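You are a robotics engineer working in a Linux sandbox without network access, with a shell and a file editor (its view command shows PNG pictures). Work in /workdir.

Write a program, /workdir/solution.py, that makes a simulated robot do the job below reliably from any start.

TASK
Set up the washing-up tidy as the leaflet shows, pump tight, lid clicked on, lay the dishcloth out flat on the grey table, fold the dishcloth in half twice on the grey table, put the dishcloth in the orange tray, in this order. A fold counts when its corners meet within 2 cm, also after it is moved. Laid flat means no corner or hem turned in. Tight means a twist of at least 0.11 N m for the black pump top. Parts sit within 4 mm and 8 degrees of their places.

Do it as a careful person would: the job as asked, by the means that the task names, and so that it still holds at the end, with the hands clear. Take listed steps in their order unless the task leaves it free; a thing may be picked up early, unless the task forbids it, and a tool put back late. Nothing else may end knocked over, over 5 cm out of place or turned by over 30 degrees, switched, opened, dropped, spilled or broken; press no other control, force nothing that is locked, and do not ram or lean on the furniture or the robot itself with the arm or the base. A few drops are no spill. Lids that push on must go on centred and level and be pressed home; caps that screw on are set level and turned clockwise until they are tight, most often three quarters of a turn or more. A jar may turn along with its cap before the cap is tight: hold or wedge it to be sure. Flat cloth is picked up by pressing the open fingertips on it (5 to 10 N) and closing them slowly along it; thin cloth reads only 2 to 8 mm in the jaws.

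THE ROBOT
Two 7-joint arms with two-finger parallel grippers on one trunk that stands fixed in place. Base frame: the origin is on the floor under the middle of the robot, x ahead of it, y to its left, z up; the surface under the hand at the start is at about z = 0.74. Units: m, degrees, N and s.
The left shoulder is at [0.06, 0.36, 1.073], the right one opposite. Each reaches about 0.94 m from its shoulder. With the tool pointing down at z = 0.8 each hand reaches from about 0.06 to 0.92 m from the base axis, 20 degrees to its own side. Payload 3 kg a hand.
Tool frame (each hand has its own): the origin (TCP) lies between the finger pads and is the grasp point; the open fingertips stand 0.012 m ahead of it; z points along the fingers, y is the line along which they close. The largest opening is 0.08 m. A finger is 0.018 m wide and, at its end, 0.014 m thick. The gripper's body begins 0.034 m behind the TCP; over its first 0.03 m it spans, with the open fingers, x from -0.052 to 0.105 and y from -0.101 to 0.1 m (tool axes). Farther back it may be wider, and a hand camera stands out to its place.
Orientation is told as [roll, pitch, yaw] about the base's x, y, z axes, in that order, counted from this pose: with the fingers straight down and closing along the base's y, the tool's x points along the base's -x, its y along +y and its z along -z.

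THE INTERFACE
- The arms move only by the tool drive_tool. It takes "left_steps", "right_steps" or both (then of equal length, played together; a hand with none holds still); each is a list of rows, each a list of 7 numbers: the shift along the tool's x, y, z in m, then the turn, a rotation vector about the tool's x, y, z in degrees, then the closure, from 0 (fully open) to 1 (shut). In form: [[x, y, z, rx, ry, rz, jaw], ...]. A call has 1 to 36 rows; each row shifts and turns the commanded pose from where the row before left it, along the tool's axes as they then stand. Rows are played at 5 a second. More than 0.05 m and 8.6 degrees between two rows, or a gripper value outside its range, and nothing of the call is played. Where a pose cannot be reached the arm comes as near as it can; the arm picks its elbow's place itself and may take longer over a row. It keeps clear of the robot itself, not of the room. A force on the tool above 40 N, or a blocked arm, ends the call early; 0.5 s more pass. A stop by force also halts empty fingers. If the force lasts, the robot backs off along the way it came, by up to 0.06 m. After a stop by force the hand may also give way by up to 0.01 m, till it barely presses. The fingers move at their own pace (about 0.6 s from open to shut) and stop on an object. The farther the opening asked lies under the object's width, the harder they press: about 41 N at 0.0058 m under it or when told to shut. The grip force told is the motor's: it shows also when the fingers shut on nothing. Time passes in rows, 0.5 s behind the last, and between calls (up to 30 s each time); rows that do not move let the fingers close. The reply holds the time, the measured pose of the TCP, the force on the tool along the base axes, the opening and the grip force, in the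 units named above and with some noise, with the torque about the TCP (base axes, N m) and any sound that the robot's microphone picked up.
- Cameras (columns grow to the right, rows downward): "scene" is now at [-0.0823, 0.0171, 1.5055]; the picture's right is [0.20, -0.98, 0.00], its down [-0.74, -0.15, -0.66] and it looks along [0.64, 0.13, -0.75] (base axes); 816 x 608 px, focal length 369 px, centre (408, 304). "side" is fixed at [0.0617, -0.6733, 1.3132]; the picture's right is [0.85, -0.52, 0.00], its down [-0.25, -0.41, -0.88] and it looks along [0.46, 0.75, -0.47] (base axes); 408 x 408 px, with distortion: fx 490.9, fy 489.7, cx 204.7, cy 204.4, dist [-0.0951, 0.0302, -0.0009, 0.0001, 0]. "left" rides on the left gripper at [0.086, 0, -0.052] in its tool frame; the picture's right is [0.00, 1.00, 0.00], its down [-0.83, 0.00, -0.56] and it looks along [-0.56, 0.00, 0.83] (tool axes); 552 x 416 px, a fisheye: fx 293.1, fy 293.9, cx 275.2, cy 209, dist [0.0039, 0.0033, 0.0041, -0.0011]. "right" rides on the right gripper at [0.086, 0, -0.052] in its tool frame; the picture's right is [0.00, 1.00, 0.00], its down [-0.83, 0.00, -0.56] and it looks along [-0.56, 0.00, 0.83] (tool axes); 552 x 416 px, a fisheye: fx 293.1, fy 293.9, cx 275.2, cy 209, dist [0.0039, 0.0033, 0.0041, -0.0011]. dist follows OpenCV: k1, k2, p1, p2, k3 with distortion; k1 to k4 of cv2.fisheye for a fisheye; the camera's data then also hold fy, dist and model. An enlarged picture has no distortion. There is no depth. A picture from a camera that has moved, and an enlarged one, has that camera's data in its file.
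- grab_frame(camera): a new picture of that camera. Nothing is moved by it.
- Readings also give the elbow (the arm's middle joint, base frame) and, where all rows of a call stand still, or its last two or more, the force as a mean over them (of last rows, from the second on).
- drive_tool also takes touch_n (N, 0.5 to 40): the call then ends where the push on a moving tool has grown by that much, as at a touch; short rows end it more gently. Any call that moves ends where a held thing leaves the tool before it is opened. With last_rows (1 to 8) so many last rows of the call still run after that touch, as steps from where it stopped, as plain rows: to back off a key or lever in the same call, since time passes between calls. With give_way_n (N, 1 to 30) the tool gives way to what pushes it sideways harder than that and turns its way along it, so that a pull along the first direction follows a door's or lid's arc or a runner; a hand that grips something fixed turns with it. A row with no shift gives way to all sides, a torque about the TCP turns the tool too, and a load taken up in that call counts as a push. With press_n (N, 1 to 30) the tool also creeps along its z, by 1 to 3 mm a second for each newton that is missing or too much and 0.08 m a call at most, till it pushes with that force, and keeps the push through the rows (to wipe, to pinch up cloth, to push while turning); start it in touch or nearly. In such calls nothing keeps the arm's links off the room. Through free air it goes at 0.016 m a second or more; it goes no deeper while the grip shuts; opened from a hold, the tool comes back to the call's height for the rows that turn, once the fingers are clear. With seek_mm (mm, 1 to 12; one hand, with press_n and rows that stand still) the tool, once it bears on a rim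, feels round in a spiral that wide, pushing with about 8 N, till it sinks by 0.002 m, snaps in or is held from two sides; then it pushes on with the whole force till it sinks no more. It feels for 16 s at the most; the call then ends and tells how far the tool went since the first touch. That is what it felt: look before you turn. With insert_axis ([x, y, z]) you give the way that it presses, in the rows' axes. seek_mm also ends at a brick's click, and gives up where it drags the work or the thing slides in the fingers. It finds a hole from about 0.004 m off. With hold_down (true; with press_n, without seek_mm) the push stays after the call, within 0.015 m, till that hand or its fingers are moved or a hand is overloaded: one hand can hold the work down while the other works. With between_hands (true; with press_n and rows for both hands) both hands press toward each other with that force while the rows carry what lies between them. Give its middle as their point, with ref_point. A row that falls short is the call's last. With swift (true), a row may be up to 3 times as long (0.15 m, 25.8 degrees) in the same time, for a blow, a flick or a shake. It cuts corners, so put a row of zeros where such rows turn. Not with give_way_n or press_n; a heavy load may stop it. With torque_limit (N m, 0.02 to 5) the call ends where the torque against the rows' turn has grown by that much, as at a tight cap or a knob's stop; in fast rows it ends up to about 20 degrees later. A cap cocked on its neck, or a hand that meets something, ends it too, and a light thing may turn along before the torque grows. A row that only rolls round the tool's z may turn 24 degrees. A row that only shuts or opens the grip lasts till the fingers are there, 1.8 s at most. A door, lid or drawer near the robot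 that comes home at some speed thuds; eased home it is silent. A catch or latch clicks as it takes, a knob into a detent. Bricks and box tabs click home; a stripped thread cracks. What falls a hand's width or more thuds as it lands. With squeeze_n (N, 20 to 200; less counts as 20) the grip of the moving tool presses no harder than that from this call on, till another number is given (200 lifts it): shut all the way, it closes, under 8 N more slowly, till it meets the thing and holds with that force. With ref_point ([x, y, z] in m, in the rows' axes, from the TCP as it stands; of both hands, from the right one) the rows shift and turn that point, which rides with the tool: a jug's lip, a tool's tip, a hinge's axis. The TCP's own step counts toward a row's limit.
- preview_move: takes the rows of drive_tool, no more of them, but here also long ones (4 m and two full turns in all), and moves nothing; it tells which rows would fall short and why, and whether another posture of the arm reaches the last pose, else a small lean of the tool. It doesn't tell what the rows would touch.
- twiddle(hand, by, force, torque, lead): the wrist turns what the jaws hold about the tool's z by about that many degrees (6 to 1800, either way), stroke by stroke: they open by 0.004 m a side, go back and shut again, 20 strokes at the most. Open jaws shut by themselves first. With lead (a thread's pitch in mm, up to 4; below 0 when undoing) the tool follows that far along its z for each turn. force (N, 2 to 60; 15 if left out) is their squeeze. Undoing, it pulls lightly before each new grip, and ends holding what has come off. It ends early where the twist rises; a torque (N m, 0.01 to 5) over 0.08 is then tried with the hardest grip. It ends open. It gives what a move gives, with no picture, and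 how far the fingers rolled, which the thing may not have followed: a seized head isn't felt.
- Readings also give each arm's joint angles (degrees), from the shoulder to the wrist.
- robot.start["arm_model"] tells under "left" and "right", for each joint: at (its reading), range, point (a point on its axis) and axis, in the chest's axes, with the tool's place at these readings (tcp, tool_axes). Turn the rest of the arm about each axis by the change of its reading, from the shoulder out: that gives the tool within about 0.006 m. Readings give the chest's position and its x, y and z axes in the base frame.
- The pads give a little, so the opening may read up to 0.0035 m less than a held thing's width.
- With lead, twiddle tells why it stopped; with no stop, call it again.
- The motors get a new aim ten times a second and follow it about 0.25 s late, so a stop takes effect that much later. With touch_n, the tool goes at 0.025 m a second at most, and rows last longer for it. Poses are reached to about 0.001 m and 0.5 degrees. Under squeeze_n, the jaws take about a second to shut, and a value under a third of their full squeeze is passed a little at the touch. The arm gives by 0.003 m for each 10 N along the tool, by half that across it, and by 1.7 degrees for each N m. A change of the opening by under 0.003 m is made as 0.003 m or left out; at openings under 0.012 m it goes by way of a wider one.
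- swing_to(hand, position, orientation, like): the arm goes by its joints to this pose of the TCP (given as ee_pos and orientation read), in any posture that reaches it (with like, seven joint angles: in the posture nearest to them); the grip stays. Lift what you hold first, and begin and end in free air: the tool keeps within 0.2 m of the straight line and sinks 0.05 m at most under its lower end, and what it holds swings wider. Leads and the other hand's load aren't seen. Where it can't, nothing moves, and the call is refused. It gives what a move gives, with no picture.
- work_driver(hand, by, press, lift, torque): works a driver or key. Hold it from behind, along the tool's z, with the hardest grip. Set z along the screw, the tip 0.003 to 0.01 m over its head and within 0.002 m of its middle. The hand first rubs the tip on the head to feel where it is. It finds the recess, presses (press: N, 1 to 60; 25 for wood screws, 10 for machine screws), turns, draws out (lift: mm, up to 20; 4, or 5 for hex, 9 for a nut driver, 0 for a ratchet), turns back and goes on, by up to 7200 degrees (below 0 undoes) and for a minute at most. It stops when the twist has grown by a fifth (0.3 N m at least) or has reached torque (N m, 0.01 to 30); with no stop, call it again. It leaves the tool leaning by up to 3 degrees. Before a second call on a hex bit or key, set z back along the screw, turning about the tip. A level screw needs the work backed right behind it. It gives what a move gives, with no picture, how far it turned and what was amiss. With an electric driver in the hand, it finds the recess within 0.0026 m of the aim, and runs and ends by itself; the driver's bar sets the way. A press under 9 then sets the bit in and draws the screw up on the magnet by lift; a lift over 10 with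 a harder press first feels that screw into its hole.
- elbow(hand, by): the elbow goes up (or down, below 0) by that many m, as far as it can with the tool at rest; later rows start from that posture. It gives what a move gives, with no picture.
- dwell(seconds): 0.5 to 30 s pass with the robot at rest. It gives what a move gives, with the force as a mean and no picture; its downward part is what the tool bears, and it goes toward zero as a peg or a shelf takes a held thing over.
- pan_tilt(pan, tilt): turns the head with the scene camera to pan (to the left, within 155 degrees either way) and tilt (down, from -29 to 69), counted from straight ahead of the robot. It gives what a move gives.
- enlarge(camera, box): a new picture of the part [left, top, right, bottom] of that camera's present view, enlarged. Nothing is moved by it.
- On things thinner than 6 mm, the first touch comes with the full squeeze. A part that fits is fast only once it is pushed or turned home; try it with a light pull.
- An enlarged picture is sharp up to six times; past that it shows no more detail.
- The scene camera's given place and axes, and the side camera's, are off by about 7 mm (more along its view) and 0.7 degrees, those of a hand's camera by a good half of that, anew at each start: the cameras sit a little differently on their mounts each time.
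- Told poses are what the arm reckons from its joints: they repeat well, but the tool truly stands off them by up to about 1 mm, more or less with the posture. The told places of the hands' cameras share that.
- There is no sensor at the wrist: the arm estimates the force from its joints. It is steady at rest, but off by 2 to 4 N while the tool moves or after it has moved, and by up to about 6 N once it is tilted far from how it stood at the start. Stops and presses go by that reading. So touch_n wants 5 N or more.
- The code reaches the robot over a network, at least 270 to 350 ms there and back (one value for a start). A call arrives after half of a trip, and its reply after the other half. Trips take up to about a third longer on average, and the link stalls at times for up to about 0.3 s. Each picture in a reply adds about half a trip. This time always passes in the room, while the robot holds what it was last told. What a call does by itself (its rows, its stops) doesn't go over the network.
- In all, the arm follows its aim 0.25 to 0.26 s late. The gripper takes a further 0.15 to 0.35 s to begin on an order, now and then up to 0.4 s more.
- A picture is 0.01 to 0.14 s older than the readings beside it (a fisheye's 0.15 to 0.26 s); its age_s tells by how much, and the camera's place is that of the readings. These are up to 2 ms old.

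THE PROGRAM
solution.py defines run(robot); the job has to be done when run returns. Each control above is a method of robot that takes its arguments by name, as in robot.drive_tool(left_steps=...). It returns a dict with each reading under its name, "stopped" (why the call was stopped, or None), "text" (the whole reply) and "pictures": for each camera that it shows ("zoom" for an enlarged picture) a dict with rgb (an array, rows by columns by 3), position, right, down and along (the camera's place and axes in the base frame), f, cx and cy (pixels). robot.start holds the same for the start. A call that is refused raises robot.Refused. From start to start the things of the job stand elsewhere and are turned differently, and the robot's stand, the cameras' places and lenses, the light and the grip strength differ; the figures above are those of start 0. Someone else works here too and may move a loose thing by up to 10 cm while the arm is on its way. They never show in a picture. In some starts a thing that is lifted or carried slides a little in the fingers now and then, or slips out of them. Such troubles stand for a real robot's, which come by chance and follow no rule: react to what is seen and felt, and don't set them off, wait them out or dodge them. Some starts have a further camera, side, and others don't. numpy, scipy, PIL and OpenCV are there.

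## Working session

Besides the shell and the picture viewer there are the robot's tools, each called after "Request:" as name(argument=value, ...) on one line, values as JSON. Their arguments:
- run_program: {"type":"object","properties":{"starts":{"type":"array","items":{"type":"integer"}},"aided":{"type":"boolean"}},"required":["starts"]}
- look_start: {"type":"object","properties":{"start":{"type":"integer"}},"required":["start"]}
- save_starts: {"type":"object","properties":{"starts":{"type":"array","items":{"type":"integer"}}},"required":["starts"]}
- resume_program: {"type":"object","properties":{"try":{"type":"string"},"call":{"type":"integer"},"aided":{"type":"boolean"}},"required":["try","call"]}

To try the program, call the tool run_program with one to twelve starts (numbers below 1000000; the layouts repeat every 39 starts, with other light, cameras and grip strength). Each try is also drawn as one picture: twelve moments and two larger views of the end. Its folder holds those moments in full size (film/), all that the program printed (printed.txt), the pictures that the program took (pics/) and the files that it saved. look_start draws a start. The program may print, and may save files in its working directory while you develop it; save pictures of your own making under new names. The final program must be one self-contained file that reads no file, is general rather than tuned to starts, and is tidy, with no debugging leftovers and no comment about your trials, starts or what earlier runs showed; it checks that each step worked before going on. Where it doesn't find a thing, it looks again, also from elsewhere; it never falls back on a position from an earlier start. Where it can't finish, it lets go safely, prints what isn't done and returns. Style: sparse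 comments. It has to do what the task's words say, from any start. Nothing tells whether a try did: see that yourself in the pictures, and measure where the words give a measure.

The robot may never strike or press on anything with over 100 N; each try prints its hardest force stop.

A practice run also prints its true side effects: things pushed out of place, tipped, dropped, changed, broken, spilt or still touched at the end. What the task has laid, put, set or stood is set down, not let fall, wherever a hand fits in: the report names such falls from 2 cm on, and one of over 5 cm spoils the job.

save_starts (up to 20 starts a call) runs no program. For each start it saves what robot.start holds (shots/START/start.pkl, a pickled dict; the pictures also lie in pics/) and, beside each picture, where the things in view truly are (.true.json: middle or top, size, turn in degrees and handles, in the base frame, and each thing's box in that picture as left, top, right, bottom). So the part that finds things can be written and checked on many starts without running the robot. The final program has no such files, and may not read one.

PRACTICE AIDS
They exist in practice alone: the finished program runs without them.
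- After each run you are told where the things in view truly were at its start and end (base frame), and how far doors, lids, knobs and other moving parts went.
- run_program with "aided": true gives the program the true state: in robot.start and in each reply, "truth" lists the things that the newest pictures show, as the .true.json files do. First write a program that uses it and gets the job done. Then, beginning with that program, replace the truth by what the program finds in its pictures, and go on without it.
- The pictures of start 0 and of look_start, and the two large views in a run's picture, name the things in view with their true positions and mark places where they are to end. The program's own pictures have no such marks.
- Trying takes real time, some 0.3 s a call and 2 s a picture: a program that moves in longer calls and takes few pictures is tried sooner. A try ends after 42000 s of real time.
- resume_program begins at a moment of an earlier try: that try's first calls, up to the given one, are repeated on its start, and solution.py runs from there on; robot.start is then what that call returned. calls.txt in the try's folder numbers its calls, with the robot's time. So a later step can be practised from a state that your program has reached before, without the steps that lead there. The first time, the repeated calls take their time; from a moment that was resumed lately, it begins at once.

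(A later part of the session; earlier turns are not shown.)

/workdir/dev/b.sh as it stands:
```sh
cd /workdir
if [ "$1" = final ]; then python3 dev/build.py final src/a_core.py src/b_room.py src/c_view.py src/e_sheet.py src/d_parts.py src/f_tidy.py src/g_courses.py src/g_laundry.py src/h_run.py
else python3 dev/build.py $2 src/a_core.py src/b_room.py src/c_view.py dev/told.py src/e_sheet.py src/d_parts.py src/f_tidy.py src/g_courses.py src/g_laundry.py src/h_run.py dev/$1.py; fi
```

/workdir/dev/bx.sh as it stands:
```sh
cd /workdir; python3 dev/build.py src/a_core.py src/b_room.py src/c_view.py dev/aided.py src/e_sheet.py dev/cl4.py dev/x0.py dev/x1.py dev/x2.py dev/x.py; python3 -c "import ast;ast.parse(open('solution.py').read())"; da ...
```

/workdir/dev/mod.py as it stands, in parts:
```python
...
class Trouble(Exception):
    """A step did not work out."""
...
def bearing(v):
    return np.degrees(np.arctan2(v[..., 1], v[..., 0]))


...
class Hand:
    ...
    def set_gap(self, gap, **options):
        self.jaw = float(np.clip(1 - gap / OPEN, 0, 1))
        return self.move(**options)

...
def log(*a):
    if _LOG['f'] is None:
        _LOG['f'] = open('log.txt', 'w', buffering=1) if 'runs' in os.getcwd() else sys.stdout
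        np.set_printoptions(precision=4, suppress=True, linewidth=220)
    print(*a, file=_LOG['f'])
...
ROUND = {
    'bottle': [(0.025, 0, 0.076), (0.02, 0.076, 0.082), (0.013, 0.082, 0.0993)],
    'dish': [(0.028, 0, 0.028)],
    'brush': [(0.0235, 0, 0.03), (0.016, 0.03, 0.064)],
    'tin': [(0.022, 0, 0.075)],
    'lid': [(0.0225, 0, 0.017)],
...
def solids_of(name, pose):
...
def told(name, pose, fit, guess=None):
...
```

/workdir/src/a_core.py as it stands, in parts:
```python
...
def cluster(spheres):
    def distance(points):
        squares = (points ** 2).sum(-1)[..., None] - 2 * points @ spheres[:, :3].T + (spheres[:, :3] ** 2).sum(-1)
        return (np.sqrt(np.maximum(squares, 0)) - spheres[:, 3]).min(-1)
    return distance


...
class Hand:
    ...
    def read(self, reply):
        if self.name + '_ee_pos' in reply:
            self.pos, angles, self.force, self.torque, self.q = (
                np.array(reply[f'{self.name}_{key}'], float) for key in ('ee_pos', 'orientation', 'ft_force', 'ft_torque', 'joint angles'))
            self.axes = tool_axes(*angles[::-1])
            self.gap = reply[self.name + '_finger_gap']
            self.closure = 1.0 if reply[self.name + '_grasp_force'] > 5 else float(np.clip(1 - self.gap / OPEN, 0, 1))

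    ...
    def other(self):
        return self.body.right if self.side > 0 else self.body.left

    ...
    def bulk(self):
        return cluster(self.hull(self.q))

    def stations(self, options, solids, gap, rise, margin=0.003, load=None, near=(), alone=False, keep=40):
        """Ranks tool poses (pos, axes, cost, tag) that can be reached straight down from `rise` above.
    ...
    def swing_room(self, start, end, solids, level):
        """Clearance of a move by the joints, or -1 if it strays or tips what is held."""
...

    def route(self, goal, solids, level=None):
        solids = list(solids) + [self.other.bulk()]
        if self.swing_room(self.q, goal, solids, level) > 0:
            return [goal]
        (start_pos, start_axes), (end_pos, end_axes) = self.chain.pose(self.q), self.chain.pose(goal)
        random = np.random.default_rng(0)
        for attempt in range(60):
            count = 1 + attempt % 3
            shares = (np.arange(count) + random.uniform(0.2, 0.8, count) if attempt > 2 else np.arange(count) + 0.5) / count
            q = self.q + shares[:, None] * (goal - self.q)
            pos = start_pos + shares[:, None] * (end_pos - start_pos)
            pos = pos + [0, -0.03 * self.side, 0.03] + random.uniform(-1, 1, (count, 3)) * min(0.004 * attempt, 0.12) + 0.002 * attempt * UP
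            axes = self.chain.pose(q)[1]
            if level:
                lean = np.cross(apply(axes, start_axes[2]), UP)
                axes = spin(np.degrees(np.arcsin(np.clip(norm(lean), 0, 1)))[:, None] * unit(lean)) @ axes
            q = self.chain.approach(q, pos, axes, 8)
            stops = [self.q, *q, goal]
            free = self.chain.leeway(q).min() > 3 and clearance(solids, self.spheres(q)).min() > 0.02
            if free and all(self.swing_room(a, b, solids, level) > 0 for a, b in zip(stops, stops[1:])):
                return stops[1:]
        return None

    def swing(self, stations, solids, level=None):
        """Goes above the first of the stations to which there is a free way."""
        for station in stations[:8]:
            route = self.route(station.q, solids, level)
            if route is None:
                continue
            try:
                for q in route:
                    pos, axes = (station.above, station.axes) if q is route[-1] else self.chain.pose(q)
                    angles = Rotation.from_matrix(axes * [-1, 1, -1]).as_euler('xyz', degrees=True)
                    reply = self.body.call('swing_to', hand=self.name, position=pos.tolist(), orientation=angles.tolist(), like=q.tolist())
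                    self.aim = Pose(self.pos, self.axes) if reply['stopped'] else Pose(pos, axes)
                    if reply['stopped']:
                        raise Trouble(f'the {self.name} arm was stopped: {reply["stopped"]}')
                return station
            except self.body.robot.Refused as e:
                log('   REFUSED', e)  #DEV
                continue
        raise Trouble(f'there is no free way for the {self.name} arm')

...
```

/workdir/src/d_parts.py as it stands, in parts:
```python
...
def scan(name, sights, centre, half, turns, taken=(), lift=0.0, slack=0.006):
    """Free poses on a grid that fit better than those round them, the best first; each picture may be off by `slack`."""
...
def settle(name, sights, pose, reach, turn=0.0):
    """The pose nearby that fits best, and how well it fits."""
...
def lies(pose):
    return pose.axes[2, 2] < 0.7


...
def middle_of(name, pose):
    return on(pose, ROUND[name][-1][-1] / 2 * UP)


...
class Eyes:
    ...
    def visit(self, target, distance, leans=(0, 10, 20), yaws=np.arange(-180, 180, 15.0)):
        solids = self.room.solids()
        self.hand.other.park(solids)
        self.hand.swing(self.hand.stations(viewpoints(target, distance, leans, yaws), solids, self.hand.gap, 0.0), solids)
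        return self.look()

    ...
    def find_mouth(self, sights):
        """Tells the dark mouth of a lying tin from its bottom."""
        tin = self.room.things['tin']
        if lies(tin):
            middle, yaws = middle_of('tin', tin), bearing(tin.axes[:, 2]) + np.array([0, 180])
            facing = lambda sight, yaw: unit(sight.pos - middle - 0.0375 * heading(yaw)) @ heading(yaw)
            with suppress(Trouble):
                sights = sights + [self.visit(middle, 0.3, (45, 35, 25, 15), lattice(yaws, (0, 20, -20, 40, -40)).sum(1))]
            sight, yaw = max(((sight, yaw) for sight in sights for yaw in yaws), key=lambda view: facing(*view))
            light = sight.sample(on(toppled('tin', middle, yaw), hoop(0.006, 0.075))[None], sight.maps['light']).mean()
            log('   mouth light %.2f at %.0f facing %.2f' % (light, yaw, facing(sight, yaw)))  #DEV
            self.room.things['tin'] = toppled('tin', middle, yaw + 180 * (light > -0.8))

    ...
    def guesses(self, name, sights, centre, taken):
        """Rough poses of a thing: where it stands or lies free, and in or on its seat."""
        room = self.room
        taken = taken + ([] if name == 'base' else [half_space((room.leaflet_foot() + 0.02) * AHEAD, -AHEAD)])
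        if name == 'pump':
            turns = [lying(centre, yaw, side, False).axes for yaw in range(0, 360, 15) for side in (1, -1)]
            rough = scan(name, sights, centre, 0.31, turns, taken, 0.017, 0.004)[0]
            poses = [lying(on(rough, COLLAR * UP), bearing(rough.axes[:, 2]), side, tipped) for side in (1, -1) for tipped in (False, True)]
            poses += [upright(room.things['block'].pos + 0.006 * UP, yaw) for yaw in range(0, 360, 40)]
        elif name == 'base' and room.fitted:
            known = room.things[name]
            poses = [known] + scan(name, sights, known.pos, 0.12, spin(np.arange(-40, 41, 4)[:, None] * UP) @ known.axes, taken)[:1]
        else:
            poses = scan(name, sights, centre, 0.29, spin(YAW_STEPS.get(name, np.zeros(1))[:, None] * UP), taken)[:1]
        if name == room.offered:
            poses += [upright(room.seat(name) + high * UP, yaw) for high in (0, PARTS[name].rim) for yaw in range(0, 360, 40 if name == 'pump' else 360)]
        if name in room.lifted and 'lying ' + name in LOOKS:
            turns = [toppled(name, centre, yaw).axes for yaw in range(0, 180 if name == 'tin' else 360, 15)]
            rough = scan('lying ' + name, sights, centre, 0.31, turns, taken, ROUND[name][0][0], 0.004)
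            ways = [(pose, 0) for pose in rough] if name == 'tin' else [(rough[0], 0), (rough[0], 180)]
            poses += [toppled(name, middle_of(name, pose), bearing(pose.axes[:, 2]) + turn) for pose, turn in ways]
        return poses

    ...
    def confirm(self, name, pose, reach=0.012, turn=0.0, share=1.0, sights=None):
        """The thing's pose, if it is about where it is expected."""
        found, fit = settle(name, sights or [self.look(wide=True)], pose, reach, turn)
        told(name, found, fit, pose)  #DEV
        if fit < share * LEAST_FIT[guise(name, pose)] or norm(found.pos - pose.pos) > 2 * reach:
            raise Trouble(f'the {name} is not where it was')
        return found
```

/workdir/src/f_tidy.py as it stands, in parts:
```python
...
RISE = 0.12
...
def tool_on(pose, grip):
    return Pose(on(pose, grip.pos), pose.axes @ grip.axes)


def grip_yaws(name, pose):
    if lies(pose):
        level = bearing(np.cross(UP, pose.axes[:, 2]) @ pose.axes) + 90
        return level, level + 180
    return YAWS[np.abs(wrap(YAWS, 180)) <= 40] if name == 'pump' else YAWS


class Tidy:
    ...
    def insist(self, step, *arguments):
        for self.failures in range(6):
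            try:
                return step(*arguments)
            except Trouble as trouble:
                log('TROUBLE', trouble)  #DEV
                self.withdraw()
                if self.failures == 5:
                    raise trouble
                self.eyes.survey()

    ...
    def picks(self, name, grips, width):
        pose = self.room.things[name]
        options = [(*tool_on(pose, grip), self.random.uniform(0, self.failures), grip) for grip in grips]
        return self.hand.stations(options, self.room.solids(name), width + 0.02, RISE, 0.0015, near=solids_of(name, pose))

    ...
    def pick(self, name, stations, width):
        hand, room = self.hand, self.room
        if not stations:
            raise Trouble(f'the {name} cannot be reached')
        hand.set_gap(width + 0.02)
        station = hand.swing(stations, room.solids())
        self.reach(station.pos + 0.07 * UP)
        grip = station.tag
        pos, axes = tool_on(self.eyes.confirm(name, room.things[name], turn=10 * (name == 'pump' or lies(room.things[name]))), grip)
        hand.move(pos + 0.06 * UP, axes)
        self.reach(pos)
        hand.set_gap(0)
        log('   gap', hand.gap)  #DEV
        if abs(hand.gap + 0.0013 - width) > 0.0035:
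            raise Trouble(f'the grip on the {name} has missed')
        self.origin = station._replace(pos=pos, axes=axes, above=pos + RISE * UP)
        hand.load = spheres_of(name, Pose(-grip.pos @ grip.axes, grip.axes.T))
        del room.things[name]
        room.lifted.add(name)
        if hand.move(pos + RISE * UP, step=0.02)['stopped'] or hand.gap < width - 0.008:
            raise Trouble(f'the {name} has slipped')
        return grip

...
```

```bash
cd /workdir; cp -r src /tmp/src_034; python3 - <<'E'
import re
def sub(f, a, b):
    s=open(f).read(); assert s.count(a)==1,(f,a,s.count(a)); open(f,'w').write(s.replace(a,b))
f='src/a_core.py'
sub(f,"""    def route(self, goal, solids, level=None):
        solids = list(solids) + [self.other.bulk()]
        if self.swing_room(self.q, goal, solids, level) > 0:
            return [goal]
""","""    def route(self, goal, solids, level, detour):
        solids = list(solids) + [self.other.bulk()]
        if not detour and self.swing_room(self.q, goal, solids, level) > 0:
            return [goal]
""")
sub(f,"""        random = np.random.default_rng(0)
        for attempt in range(60):
""","""        random = np.random.default_rng(detour)
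        for attempt in range(13 * detour, 60):
""")
sub(f,"""        for station in stations[:8]:
            route = self.route(station.q, solids, level)
""","""        queue = [(station, 0) for station in stations[:8]]
        for station, detour in queue:
            route = self.route(station.q, solids, level, detour)
""")
sub(f,"""                log('   REFUSED', e)  #DEV
                continue
""","""                log('   REFUSED', e)  #DEV
                queue.append((station, detour + 1))
""")
f='src/d_parts.py'
sub(f,"""            rough = scan('lying ' + name, sights, centre, 0.31, turns, taken, ROUND[name][0][0], 0.004)
""","""            rough = scan('lying ' + name, sights, centre, 0.31, turns, taken + [cluster(room.cloth)], ROUND[name][0][0], 0.004)
""")
f='src/f_tidy.py'
sub(f,"for self.failures in range(6):","for self.failures in range(8):")
sub(f,"if self.failures == 5:","if self.failures == 7:")
E
grep -n "as e" src/*.py; cat dev/build.py; cat dev/z12.py | head -40; grep -n "tin" runs/034_start*/printed.txt | grep -i "lying\|TROUBLE\|mouth\|gap" | head -40
```

```text
src/a_core.py:373:            except self.body.robot.Refused as e:
src/g_courses.py:103:        """Gives whether a touch has ended the steps; where the cloth slips out, they go on."""
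"""build.py [final] parts...: concatenates src parts into solution.py (or dev/mod.py with 'mod')."""
import sys,re
args=sys.argv[1:]
final='final' in args; mod='mod' in args
parts=[a for a in args if a not in('final','mod')]
out=[]
for i,p in enumerate(parts):
    s=open('/workdir/'+p).read().strip('\n')
    if final:
        s=re.sub(r'(?ms)^ *#DEV\{.*?#DEV\}\n?','',s)
        s='\n'.join(l for l in s.split('\n') if '#DEV' not in l).replace(' as e:',':')
    out.append(s)
    if i==0 and not final: out.append(open('/workdir/dev/devhead.py').read())
open('/workdir/dev/mod.py' if mod else '/workdir/solution.py','w').write('\n\n\n'.join(out)+'\n')
from ks import *
ims=[]
for n in (2067,2070,2073,2079,2068):
    K=kept('/workdir/runs/034_start%d'%n); c=0
    for k in K:
        if k['wide'] and 'tin' in k['things'] and lies(Pose(*k['things']['tin'])) and c<2 and k['truth']['tin']['tilt']>45:
            s=sight(k); p=Pose(*k['things']['tin']); f,fit=settle('tin',[s],p,0.012,10); c+=1
            im,px=crop(s,middle_of('tin',p),110,330)
            for pose,col in((p,(0,255,0)),(f,(0,0,255))):
                for q in px(on(pose,skyline(PROFILES['tin'],(s.pos-pose.pos)@pose.axes,0))): cv2.circle(im,tuple(int(v) for v in q),1,col,-1)
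            cv2.circle(im,tuple(int(v) for v in px(np.array(k['truth']['tin']['centre']))),3,(255,0,0),-1)
            cv2.putText(im,'%d %.2f %.2f'%(n,s.match('lying tin',p.pos[None],p.axes[None])[0],fit),(5,20),0,0.6,(0,255,255),2); ims.append(im)
tile(ims,4,'/tmp/z8.png')
```

```bash
cd /workdir; ls runs/034_start2073/; for n in 2070 2073 2079 2068; do echo == $n; grep -h "tin" runs/034_start$n/log*.txt | grep -v "guesses" | cut -c1-150 | awk '/TOPPLED tin/{f=1} f' | head -14; done
```

```text
calls.txt
film
film.png
log.txt
pics
printed.txt
rec.pkl
sights.pkl
solution.py
top01.jpg
== 2070
TOPPLED tin toward 204
TROUBLE toppled tin
   SEEN tin fit 1.08 at [0.3036 0.0767 0.762 ] yaw 25 err [-41.4 -31.3] true yaw -62 tilt 90 foot 0.731
PLAN tin 3.9 -45.0 0.052 room 0.0069 0.0084
PLAN tin 3.0 -45.0 0.052 room 0.0069 0.0084
PLAN tin 2.7 -45.0 0.062 room 0.0072 0.0184
   SEEN tin fit 0.65 at [0.3899 0.1005 0.762 ] yaw -154 moved [18.3 -7.9] err [44.9 -7.5] true yaw -62 tilt 90 foot 0.731
   SEEN tin fit 1.07 at [0.3081 0.0696 0.762 ] yaw 25 err [-40.9 -31.4] true yaw -62 tilt 90 foot 0.732
PLAN tin 5.6 -45.0 0.052 room 0.0069 0.0084
PLAN tin 4.2 -45.0 0.062 room 0.0072 0.0184
PLAN tin 5.7 -45.0 0.052 room 0.0069 0.0084
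PLAN tin 2.5 -45.0 0.062 room 0.0072 0.0184
   SEEN tin fit 0.65 at [0.3934 0.0937 0.762 ] yaw -154 moved [17.5 -7.9] err [44.4 -7.3] true yaw -62 tilt 90 foot 0.732
   SEEN tin fit 1.08 at [0.31   0.0653 0.762 ] yaw 25 err [-41.  -31.7] true yaw -62 tilt 90 foot 0.733
== 2073
TOPPLED tin toward 215
TROUBLE toppled tin
   SEEN tin fit 0.91 at [0.7903 0.1766 0.762 ] yaw 75 err [386.3  13.6] true yaw 127 tilt 90 foot 0.739
   SEEN tin fit 0.91 at [ 0.5945 -0.0234  0.762 ] yaw 65 err [ 190.5 -186.4] true yaw 127 tilt 90 foot 0.739
   SEEN tin fit 1.33 at [0.3701 0.1411 0.762 ] yaw 89 err [-33.9 -21.9] true yaw 127 tilt 90 foot 0.739
PLAN tin 2.9 -45.0 0.052 room 0.0069 0.0084
PLAN tin 3.5 -45.0 0.052 room 0.0069 0.0084
PLAN tin 2.7 -45.0 0.062 room 0.0072 0.0184
   SEEN tin fit 0.76 at [0.366  0.2029 0.762 ] yaw -90 moved [ -4.9 -13.2] err [-38.   39.9] true yaw 127 tilt 90 foot 0.739
   SEEN tin fit 1.06 at [0.6344 0.0583 0.762 ] yaw 4 err [ 232.4 -110.7] true yaw -63 tilt 90 foot 0.736
TROUBLE the tin cannot be reached
   SEEN tin fit 1.03 at [0.634  0.0586 0.762 ] yaw 4 err [ 232.  -110.4] true yaw -63 tilt 90 foot 0.736
TROUBLE the tin cannot be reached
   SEEN tin fit 0.95 at [0.3695 0.148  0.762 ] yaw 89 err [-32.5 -21. ] true yaw -63 tilt 90 foot 0.736
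== 2079
TOPPLED tin toward 215
TROUBLE toppled tin
   SEEN tin fit 1.08 at [0.6411 0.1936 0.762 ] yaw 37 err [-34.9 -15.4] true yaw -53 tilt 90 foot 0.731
   SEEN tin fit 0.67 at [0.6926 0.2326 0.762 ] yaw -141 moved [-8.4 -6.2] err [16.6 23.6] true yaw -53 tilt 90 foot 0.731
   SEEN tin fit 1.24 at [0.4975 0.0372 0.762 ] yaw 30 err [-36.5 -35.8] true yaw -59 tilt 90 foot 0.737
PLAN tin 3.0 -45.0 0.052 room 0.0069 0.0084
PLAN tin 2.8 -45.0 0.062 room 0.0072 0.0184
   SEEN tin fit 0.52 at [0.5747 0.0662 0.762 ] yaw -150 moved [12.3 -8.5] err [40.7 -6.8] true yaw -59 tilt 90 foot 0.737
TROUBLE the tin is not where it was
   SEEN tin fit 1.23 at [0.4974 0.0375 0.762 ] yaw 30 err [-36.6 -35.5] true yaw -59 tilt 90 foot 0.737
PLAN tin 3.3 -45.0 0.052 room 0.0069 0.0084
PLAN tin 4.4 -45.0 0.052 room 0.0069 0.0084
PLAN tin 4.0 -45.0 0.062 room 0.0072 0.0184
   SEEN tin fit 0.65 at [0.5812 0.0697 0.762 ] yaw -151 moved [18.6 -4.7] err [47.2 -3.3] true yaw -59 tilt 90 foot 0.737
== 2068
TOPPLED tin toward 229
TROUBLE toppled tin
   SEEN tin fit 1.63 at [0.4034 0.3996 0.762 ] yaw 48 err [-23.6 -26.4] true yaw -42 tilt 90 foot 0.731
PLAN tin 5.1 -45.0 0.052 room 0.0025 0.0084
PLAN tin 4.1 -45.0 0.062 room 0.0072 0.0184
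PLAN tin 5.7 -45.0 0.052 room 0.0025 0.0084
PLAN tin 4.3 -45.0 0.062 room 0.0072 0.0184
   SEEN tin fit 0.54 at [0.45   0.4607 0.762 ] yaw -134 moved [-3.3  5.1] err [23.  34.7] true yaw -42 tilt 90 foot 0.731
TROUBLE the tin is not where it was
   SEEN tin fit 1.66 at [0.4038 0.3997 0.762 ] yaw 48 err [-23.2 -26.3] true yaw -42 tilt 90 foot 0.731
PLAN tin 5.9 -45.0 0.052 room 0.0020 0.0084
PLAN tin 5.7 -45.0 0.062 room 0.0072 0.0184
PLAN tin 6.4 -45.0 0.052 room 0.0020 0.0084
PLAN tin 5.8 -45.0 0.062 room 0.0072 0.0184
```

```bash
cd /workdir; python3 - <<'E'
def sub(f, a, b):
    s=open(f).read(); assert s.count(a)==1,(f,a,s.count(a)); open(f,'w').write(s.replace(a,b))
f='src/d_parts.py'
sub(f,'''        """Tells the dark mouth of a lying tin from its bottom."""
        tin = self.room.things['tin']
        if lies(tin):
            middle, yaws = middle_of('tin', tin), bearing(tin.axes[:, 2]) + np.array([0, 180])
''','''        """Looks closer at a lying tin, and tells its dark mouth from its bottom."""
        tin = self.room.things['tin']
        if lies(tin):
            with suppress(Trouble):
                sights = sights + [self.visit(middle_of('tin', tin), 0.35)]
            tin = settle('tin', sights, tin, 0.01, 40)[0]
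            told('tin', tin, 9)  #DEV
            middle, yaws = middle_of('tin', tin), bearing(tin.axes[:, 2]) + np.array([0, 180])
''')
f='src/f_tidy.py'
sub(f,'''def grip_yaws(name, pose):''','''def glares(name, pose):
    """The shine on a lying tin hides its outline from close by."""
    return name == 'tin' and lies(pose)


def opening(name, pose, width):
    return width + (0.034 if glares(name, pose) else 0.02)


def grip_yaws(name, pose):''')
sub(f,"self.room.solids(name), width + 0.02, RISE, 0.0015, near=solids_of(name, pose))","self.room.solids(name), opening(name, pose, width), RISE, 0.0015, near=solids_of(name, pose))")
sub(f,'''        hand, room = self.hand, self.room
        if not stations:
            raise Trouble(f'the {name} cannot be reached')
        hand.set_gap(width + 0.02)
''','''        hand, room, pose = self.hand, self.room, self.room.things[name]
        if not stations:
            raise Trouble(f'the {name} cannot be reached')
        hand.set_gap(opening(name, pose, width))
''')
sub(f,'''        grip = station.tag
        pos, axes = tool_on(self.eyes.confirm(name, room.things[name], turn=10 * (name == 'pump' or lies(room.things[name]))), grip)
''','''        if not glares(name, pose):
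            pose = self.eyes.confirm(name, pose, turn=10 * (name == 'pump' or lies(pose)))
        grip = station.tag
        pos, axes = tool_on(pose, grip)
''')
E
cat dev/h.sh; sh dev/h.sh 031_start83 | cut -c1-170 | tail -70
```

```text
sh /workdir/dev/g.sh $1 | sed -E 's/\([-0-9 ]+\) \([-0-9 ]+\) \([-0-9 ]+\) \([-0-9 ]+\) \| //; s/the dishcloth does not slide to the edge of the table/NOSLIDE/; s/TURN OVER \[[^]]*\]/TURN/; s/0\.00([0-9])/\1/g; s/(flaws \[[^]]*\]) \[[^]]*\]/\1/; s/ +/ /g' | awk '{ if (NF<=7) {skip++; last=$0} else { if (skip>1) printf("(+%d) ",skip); else if (skip==1) printf("(+1) "); skip=0; print } }' | cut -c1-190
(+3) C3 0.26 h65 75 61 125 62 TUG 0.24 0.31 
C4 0.33 h62 78 96 134 106 TUG 0.31 0.29 SPREAD away [0.31, 0.29] nip 0 HELD [52, 52] SPAN 0.263 26 49 
C5 0.61 h42 197 276 49 286 TURN 0.275 
(+1) C7 0.69 h32 262 303 50 284 HELD [2, 2] 
C8 1.00 h13 270 334 239 288 SMOOTH 
C9 1.01 h20 270 334 267 325 flaws [-0.21 0.49 0.63 0.58 0.51 0.54 0.58] 
C10 1.01 h21 267 336 265 328 SMOOTH 
C11 1.01 h18 267 336 267 330 flaws [-0.25 0.74 0.69 0.59 0.55 0.61 0.58] FOLD 
C12 1.01 h21 267 334 267 328 HELD [0.0, 2] !! the grip has missed 
(+1) C14 1.00 h25 272 335 242 301 FOLD 
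C15 1.00 h29 267 334 254 312 HELD [0.0, 2] !! the grip has missed 
(+1) C17 1.00 h25 272 335 242 300 FOLD 
C18 1.00 h28 266 333 253 311 HELD [0.0, 2] !! the grip has missed 
(+1) C20 1.00 h24 272 336 241 299 !! the dishcloth cannot be gripped 
(+1) C22 1.00 h24 272 336 241 299 SMOOTH 
C23 1.01 h20 272 336 265 328 TURN 0.33 
C24 1.01 h21 267 335 268 328 HELD [0.0, 2] !! the grip has missed 
(+1) C26 1.01 h27 272 335 246 303 SMOOTH 
C27 1.01 h20 272 335 267 328 flaws [-0.3 0.74 0.71 0.54 0.54 0.58 0.59] FOLD 
C28 1.01 h22 267 335 268 327 HELD [0.0, 2] !! the grip has missed 
(+1) C30 1.00 h29 272 335 246 306 FOLD 
C31 1.01 h29 267 335 254 315 HELD [0.0, 2] !! the grip has missed 
(+1) C33 1.00 h27 271 335 244 302 FOLD 
C34 1.01 h29 267 334 254 315 HELD [0.0, 2] !! the grip has missed 
(+1) C36 1.00 h26 272 336 243 302 !! the dishcloth cannot be gripped 
(+1) C38 1.01 h26 272 336 243 302 SMOOTH 
C39 1.02 h20 272 336 266 328 TURN 0.33 
C40 1.01 h21 267 335 268 327 HELD [0.0, 2] !! the grip has missed 
(+1) C42 1.01 h28 272 335 244 304 SMOOTH 
C43 1.01 h20 272 335 265 328 flaws [-0.29 0.75 0.71 0.54 0.5 0.59 0.57] FOLD 
C44 1.01 h22 267 334 268 328 HELD [0.0, 2] FAILED cap 
```

```bash
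cd /workdir; ls runs/031_start83 | head -70 | tr '\n' ' '; cat dev/devhead.py | head -80; cat dev/told.py
```

```text
calls.txt film.png log.txt printed.txt rec.pkl solution.py top01.jpg top02.jpg top03.jpg top04.jpg top05.jpg top06.jpg top07.jpg top08.jpg top09.jpg top10.jpg top11.jpg top12.jpg top13.jpg top14.jpg top15.jpg top16.jpg top17.jpg top18.jpg top19.jpg top20.jpg top21.jpg top22.jpg top23.jpg top24.jpg top25.jpg top26.jpg top27.jpg top28.jpg top29.jpg top30.jpg top31.jpg top32.jpg top33.jpg top34.jpg top35.jpg top36.jpg top37.jpg top38.jpg top39.jpg top40.jpg top41.jpg top42.jpg top43.jpg top44.jpg import os, sys, time, pickle
_LOG = {'f': None, 't0': time.time(), 'n': 0, 'truth': {}, 'rec': []}
def log(*a):
    if _LOG['f'] is None:
        _LOG['f'] = open('log.txt', 'w', buffering=1) if 'runs' in os.getcwd() else sys.stdout
        np.set_printoptions(precision=4, suppress=True, linewidth=220)
    print(*a, file=_LOG['f'])
def start_no():
    return int(os.getcwd().split('start')[-1].split('_')[0])
def trace(body, control, arguments, reply):
    _LOG['n'] += 1
    for t in reply.get('truth', []) or []:
        _LOG['truth'][t['name']] = t
    opts = {k: (np.round(v, 3).tolist() if isinstance(v, (list, float)) else v) for k, v in arguments.items() if not k.endswith('_steps') and k not in ('like', 'position', 'orientation', 'hand', 'insert_axis')}
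    hands = [h for h in (body.left, body.right) if h.name + '_steps' in arguments or arguments.get('hand') == h.name]
    n = [len(v) for k, v in arguments.items() if k.endswith('_steps')][:1]
    known = ('stopped', 'text', 't', 'chest position', 'chest axes', 'head pan, tilt', 'pictures', 'truth', 'taken')
    extra = {k: v for k, v in reply.items() if k not in known and not k.startswith(('left', 'right', 'stopped'))}
    s = ' '.join('%s%s o%s F%s T%s g%.4f' % (h.name[0].upper(), h.pos.tolist(), reply[h.name + '_orientation'], h.force.tolist(), np.round(h.torque, 2).tolist(), h.gap) for h in hands if h.name + '_ee_pos' in reply)
    extra.update({k[-10:]: v for k, v in reply.items() if k.endswith('mean force') and any(k.startswith(h.name) for h in hands) and 'press_n' in arguments})
    log('  #%d t%.1f %s%s %s %s %s %s' % (_LOG['n'], reply.get('t', -1), control[:5], n or '', opts or '', s.replace(', ', ','), 'STOP:' + reply['stopped'].split('; the comm')[0].replace('stopped in ', '').replace('the force on the tool changed by as much as was asked', 'touch') if reply.get('stopped') else '', extra or ''))
    _LOG['rec'].append((control, arguments, {k: v for k, v in reply.items() if k != 'pictures'}))
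    if 'runs' in os.getcwd():
        with open('rec.pkl', 'ab') as f: pickle.dump(_LOG['rec'][-1], f)
    if reply.get('t', 0) > _LOG.get('cap', 1e9): raise TimeoutError('cap')
def resumed(robot):
    """Fills in what a resumed start lacks; tells whether this is a resumed run."""
    if 'arm_model' in robot.start and robot.start.get('t', 0) == 0: return False
    s = pickle.load(open('/workdir/shots/0/start.pkl', 'rb'))
    log('resumed with', [k for k in robot.start if not k.startswith(('left', 'right'))])
    robot.start.setdefault('arm_model', s['arm_model'])
    return True
NAMES = {'tidy base': 'base', 'brown soap bottle': 'bottle', 'black pump top': 'pump', 'pump block': 'block', 'brush dish': 'dish',
         'round pot brush': 'brush', 'steel tin': 'tin', 'wooden tin lid': 'lid', 'orange tray': 'tray', 'tidy leaflet': 'leaflet'}


def told(name, pose, fit, guess=None):
    t = {NAMES.get(k): v for k, v in _LOG['truth'].items()}.get('base' if 'well' in name else name)
    s = '   SEEN %s fit %.2f at %s yaw %.0f' % (name, fit, pose.pos.round(4), bearing(pose.axes[:, 0 if pose.axes[2, 2] > 0.7 else 2]))
    if guess is not None: s += ' moved %s' % ((pose.pos - guess.pos)[:2] * 1000).round(1)
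    if t:
        c = np.array(t['centre'])
        if 'well' in name: c = c + WELLS[name.split()[0]][0] * heading(t['yaw'])
        p = on(pose, (0.0085, 0, 0.045)) if name == 'pump' else pose.pos
        s += ' err %s true yaw %.0f tilt %.0f foot %.3f' % (((p - c)[:2] * 1000).round(1), t['yaw'], t['tilt'], t['foot_top_z'][0])
    log(s)


def true_cloth():
    c = _LOG['truth'].get('dishcloth')
    return (np.array(c['own_corners']), c['lies_open'], c['top_z']) if c else (np.zeros((4, 3)), 0, 0)


def told_cloth(outline):
    C, op, top = true_cloth()
    _LOG['pic'] = _LOG.get('pic', 0) + 1
    D = norm(C[:, None] - C) * 1000
    log('CLOTH %d share %.2f open %.2f top %.0f' % (_LOG['pic'], outline.share, op, 1000 * (top - TABLE)), ' '.join('(%3.0f %4.0f %2.0f)' % tuple(q) for q in 1000 * (C - TABLE * UP)),
        '| %.0f %.0f %.0f %.0f max %.0f' % (D[0, 1], D[1, 2], D[2, 3], D[3, 0], D.max()), '' if outline.whole else 'CUT')
    if 'runs' not in os.getcwd(): return
    im = np.clip(outline.image[..., ::-1] * 1.3, 0, 255).astype(np.uint8).copy()
    px = lambda p: (int((outline.grid[0, 0, 1] - p[1]) * 1000), int((outline.grid[0, 0, 0] - p[0]) * 1000))
    if op:
        for i, c in enumerate(C): cv2.circle(im, px(c), 2, (0, 0, 255), -1); cv2.putText(im, str(i), px(c), 0, 0.6, (0, 255, 255))
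    _LOG['im'], _LOG['px'] = im, px
    mark()


def mark(*points, text=''):
    if 'im' not in _LOG: return
    for p in points: cv2.circle(_LOG['im'], _LOG['px'](p), 9, (255, 0, 255), 2)
    if text: _LOG['line'] = (_LOG['pic'], _LOG['line'][1] + 1 if _LOG.get('line', (0,))[0] == _LOG['pic'] else 0); cv2.putText(_LOG['im'], text, (80, 520 - 26 * _LOG['line'][1]), 0, 0.8, (0, 255, 255), 2)
    cv2.imwrite('top%02d.jpg' % _LOG['pic'], _LOG['im'][70:530, 70:530])


def told_offer(quad, count, goal):
    C = true_cloth()[0]
    near = [C[norm((C - q)[:, :2]).argmin()] for q in quad[:count]]
    log('   offer off', np.round((quad[:count, 0] - goal[0]) * 1000, 1), 'y %.0f' % (1000 * (quad[:count, 1].mean() - goal[1])), 'true - seen', [np.round((c - q) * 1000).tolist() for c, q in zip(near, quad)])
```

```bash
cd /workdir; python3 - <<'E'
import cv2,numpy as np
ims=[cv2.imread('runs/031_start83/top%02d.jpg'%i) for i in (8,9,11,12,13,14,15,24)]
cv2.imwrite('/tmp/a.png',np.vstack([np.hstack(ims[:4]),np.hstack(ims[4:])]))
E
awk '/^CLOTH 11 /{f=1} /^CLOTH 16 /{f=0} f' runs/031_start83/log.txt | grep -v "^  #.*swing\|enlar" | cut -c1-230 | head -50
```

```text
CLOTH 11 share 1.01 open 0.99 top 18 (729  117  5) (728 -150  1) (392 -144  2) (399  122 18) | 267 336 267 330 max 427 
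   flaws [-0.25  0.74  0.69  0.59  0.55  0.61  0.58] [273. 336. 273. 334.]
FOLD
   offer off [74.4 72.1] y 2 true - seen [[4.0, -5.0, 18.0], [-1.0, 2.0, 2.0]]
SLIDE [ 0.562 -0.014] [ 0.485 -0.015] 0
   PLAN left 0.3 -60
  #149 t393.9 drive[1]  L[0.5911,0.0379,1.1293] o[0.2,22.0,60.2] F[-0.2,-0.9,-0.6] T[-0.08,0.1,-0.06] g0.0696  
  #151 t397.6 drive[4]  L[0.5615,-0.0146,0.774] o[-0.1,0.2,30.1] F[-0.8,-0.7,1.0] T[0.02,0.05,0.09] g0.0696  
  #152 t399.8 drive[6]  L[0.5619,-0.0144,0.7539] o[-0.1,0.1,30.1] F[0.0,-0.5,3.2] T[0.14,0.08,0.11] g0.0699  
  #153 t403.5 drive[14]  L[0.485,-0.0146,0.8088] o[-0.1,0.1,30.6] F[0.6,-0.5,0.0] T[0.05,0.16,-0.11] g0.0696  
CLOTH 12 share 1.01 open 0.98 top 21 (654  118  5) (655 -149  1) (321 -147 -2) (326  119 21) | 267 334 267 328 max 426 
   offer off [0. 0.] y 1 true - seen [[5.0, -9.0, 21.0], [0.0, 2.0, -2.0]]
   PLAN both 4.4 (-90, (0, 0), 25) (90, (0, 0), 25) apart 0.026
  #156 t410.8 drive[1]  L[0.5003,0.0442,1.1296] o[0.0,22.0,74.9] F[0.9,-1.0,1.2] T[0.05,0.16,-0.24] g0.0777 R[0.4001,-0.4801,1.1] o[-0.1,-0.1,0.0] F[-1.0,-0.1,0.7] T[-0.07,-0.19,0.18] g0.0786  
  #162 t425.7 drive[5]  L[0.3374,0.1028,0.7968] o[35.0,-0.1,-89.8] F[0.3,-0.9,-1.5] T[0.18,0.14,0.06] g0.0777 R[0.3383,-0.1242,0.7972] o[-35.3,0.0,90.1] F[-2.1,1.4,-0.7] T[-0.31,-0.24,0.11] g0.0786  
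  #163 t429.6 drive[7] {'touch_n': 10} L[0.3604,0.1031,0.7448] o[34.9,0.0,-89.9] F[-0.3,0.1,-0.6] T[0.01,0.15,-0.06] g0.0777 R[0.361,-0.1247,0.7451] o[-35.2,0.0,90.1] F[-0.3,2.4,-3.6] T[-0.49,-0.28,0.13] g0.0786  
  #164 t433.5 drive[15]  L[0.3355,0.1034,0.764] o[35.0,-0.1,-89.9] F[-0.3,-1.3,0.8] T[0.24,0.16,0.0] g0.0000 R[0.3356,-0.1237,0.7634] o[-34.9,0.0,90.0] F[-1.2,1.5,-1.0] T[-0.29,-0.24,0.14] g0.0020  
   HELD [0.0, 0.002]
  #165 t436.4 drive[7]  L[0.3376,0.1036,0.8473] o[35.0,-0.1,-89.8] F[-0.3,-0.4,-1.2] T[0.07,0.06,-0.12] g0.0780 R[0.3381,-0.124,0.8472] o[-34.8,0.0,90.0] F[0.2,1.2,-2.0] T[-0.32,-0.17,0.0] g0.0780  
TROUBLE the grip has missed
CLOTH 13 share 1.00 open 0.98 top 29 (654  118  5) (655 -149  1) (320 -146 -3) (340  103 29) | 267 335 252 315 max 426 
SLIDE [ 0.489 -0.014] [ 0.539 -0.014] 0
   PLAN right 0.3 0
  #170 t447.4 drive[1]  R[0.4001,-0.48,1.1002] o[-0.1,0.1,0.0] F[0.1,-1.4,0.5] T[0.07,0.02,0.07] g0.0699  
  #173 t455.1 drive[4]  R[0.4888,-0.0138,0.7743] o[0.1,0.0,89.9] F[-0.2,1.3,-0.1] T[-0.23,-0.02,0.2] g0.0699  
  #174 t457.2 drive[6]  R[0.4889,-0.0138,0.7531] o[0.1,0.0,89.9] F[-1.2,-1.1,2.8] T[-0.02,-0.14,0.1] g0.0699  
  #175 t461.0 drive[11]  R[0.5387,-0.0145,0.8088] o[0.1,0.0,89.9] F[-1.3,0.0,0.3] T[-0.11,-0.18,0.01] g0.0699  
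CLOTH 14 share 1.00 open 0.99 top 25 (697  121  5) (699 -151  1) (364 -146  2) (398   93 25) | 272 335 242 301 max 427 
FOLD
   offer off [41.5 43. ] y -0 true - seen [[36.0, -31.0, 25.0], [0.0, -0.0, 2.0]]
SLIDE [ 0.53  -0.014] [ 0.485 -0.015] 0
   PLAN left 0.3 120
  #179 t469.3 drive[1]  L[0.5089,-0.0663,1.1296] o[0.0,21.8,-120.1] F[-1.0,-0.4,-0.3] T[0.06,0.11,-0.07] g0.0699  
  #181 t473.2 drive[4]  L[0.5304,-0.0146,0.775] o[-0.1,0.0,-149.9] F[0.7,0.4,0.4] T[-0.13,0.15,-0.04] g0.0699  
  #182 t475.3 drive[6]  L[0.5309,-0.0146,0.7539] o[0.0,0.0,-150.0] F[-0.3,0.2,4.5] T[-0.16,0.13,0.01] g0.0699  
  #183 t478.5 drive[11]  L[0.4851,-0.0145,0.8088] o[0.0,0.1,-150.3] F[0.2,-0.3,0.1] T[-0.01,0.05,-0.15] g0.0699  
CLOTH 15 share 1.00 open 0.98 top 29 (657  117  5) (657 -150  1) (323 -148 -1) (346  103 29) | 267 334 254 312 max 426 
   offer off [0. 0.] y -0 true - seen [[25.0, -25.0, 29.0], [2.0, 2.0, -1.0]]
   PLAN both 4.6 (-90, (0, -11), 25) (90, (0, 0), 25) apart 0.056
  #186 t485.0 drive[1]  L[0.429,-0.0316,1.1297] o[0.0,22.0,-165.0] F[0.1,-0.3,-1.5] T[0.1,0.0,-0.07] g0.0780 R[0.4005,-0.4805,1.1001] o[-0.2,0.0,-0.1] F[-0.9,0.5,0.4] T[-0.12,-0.06,0.0] g0.0780  
  #192 t500.4 drive[5]  L[0.3383,0.1021,0.797] o[35.1,-0.2,-90.0] F[0.7,-1.8,-0.2] T[0.15,0.23,0.09] g0.0780 R[0.3389,-0.1256,0.7966] o[-34.9,-0.2,90.0] F[-1.3,2.4,-1.1] T[-0.43,-0.22,0.05] g0.0780  
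  #193 t505.1 drive[7] {'touch_n': 10} L[0.3603,0.1031,0.7448] o[35.1,-0.2,-90.0] F[-1.1,-0.5,-2.0] T[-0.02,-0.05,-0.1] g0.0780 R[0.3601,-0.1247,0.745] o[-34.9,-0.2,90.1] F[-1.0,-0.6,-1.4] T[-0.16,-0.26,0.18] g0.0780  
  #194 t509.1 drive[15]  L[0.3355,0.103,0.7637] o[35.0,0.1,-90.0] F[-0.2,-0.9,-1.3] T[0.23,-0.01,0.03] g0.0000 R[0.3352,-0.1248,0.7632] o[-34.9,0.1,89.9] F[-0.3,2.5,-0.8] T[-0.45,-0.13,0.08] g0.0020  
   HELD [0.0, 0.002]
  #195 t511.9 drive[7]  L[0.3379,0.103,0.847] o[35.0,0.1,-90.0] F[0.3,-0.5,-1.2] T[0.14,0.09,-0.13] g0.0780 R[0.3381,-0.1251,0.8465] o[-34.8,0.1,89.9] F[-1.6,0.9,-1.3] T[-0.38,-0.15,0.01] g0.0780  
TROUBLE the grip has missed
```

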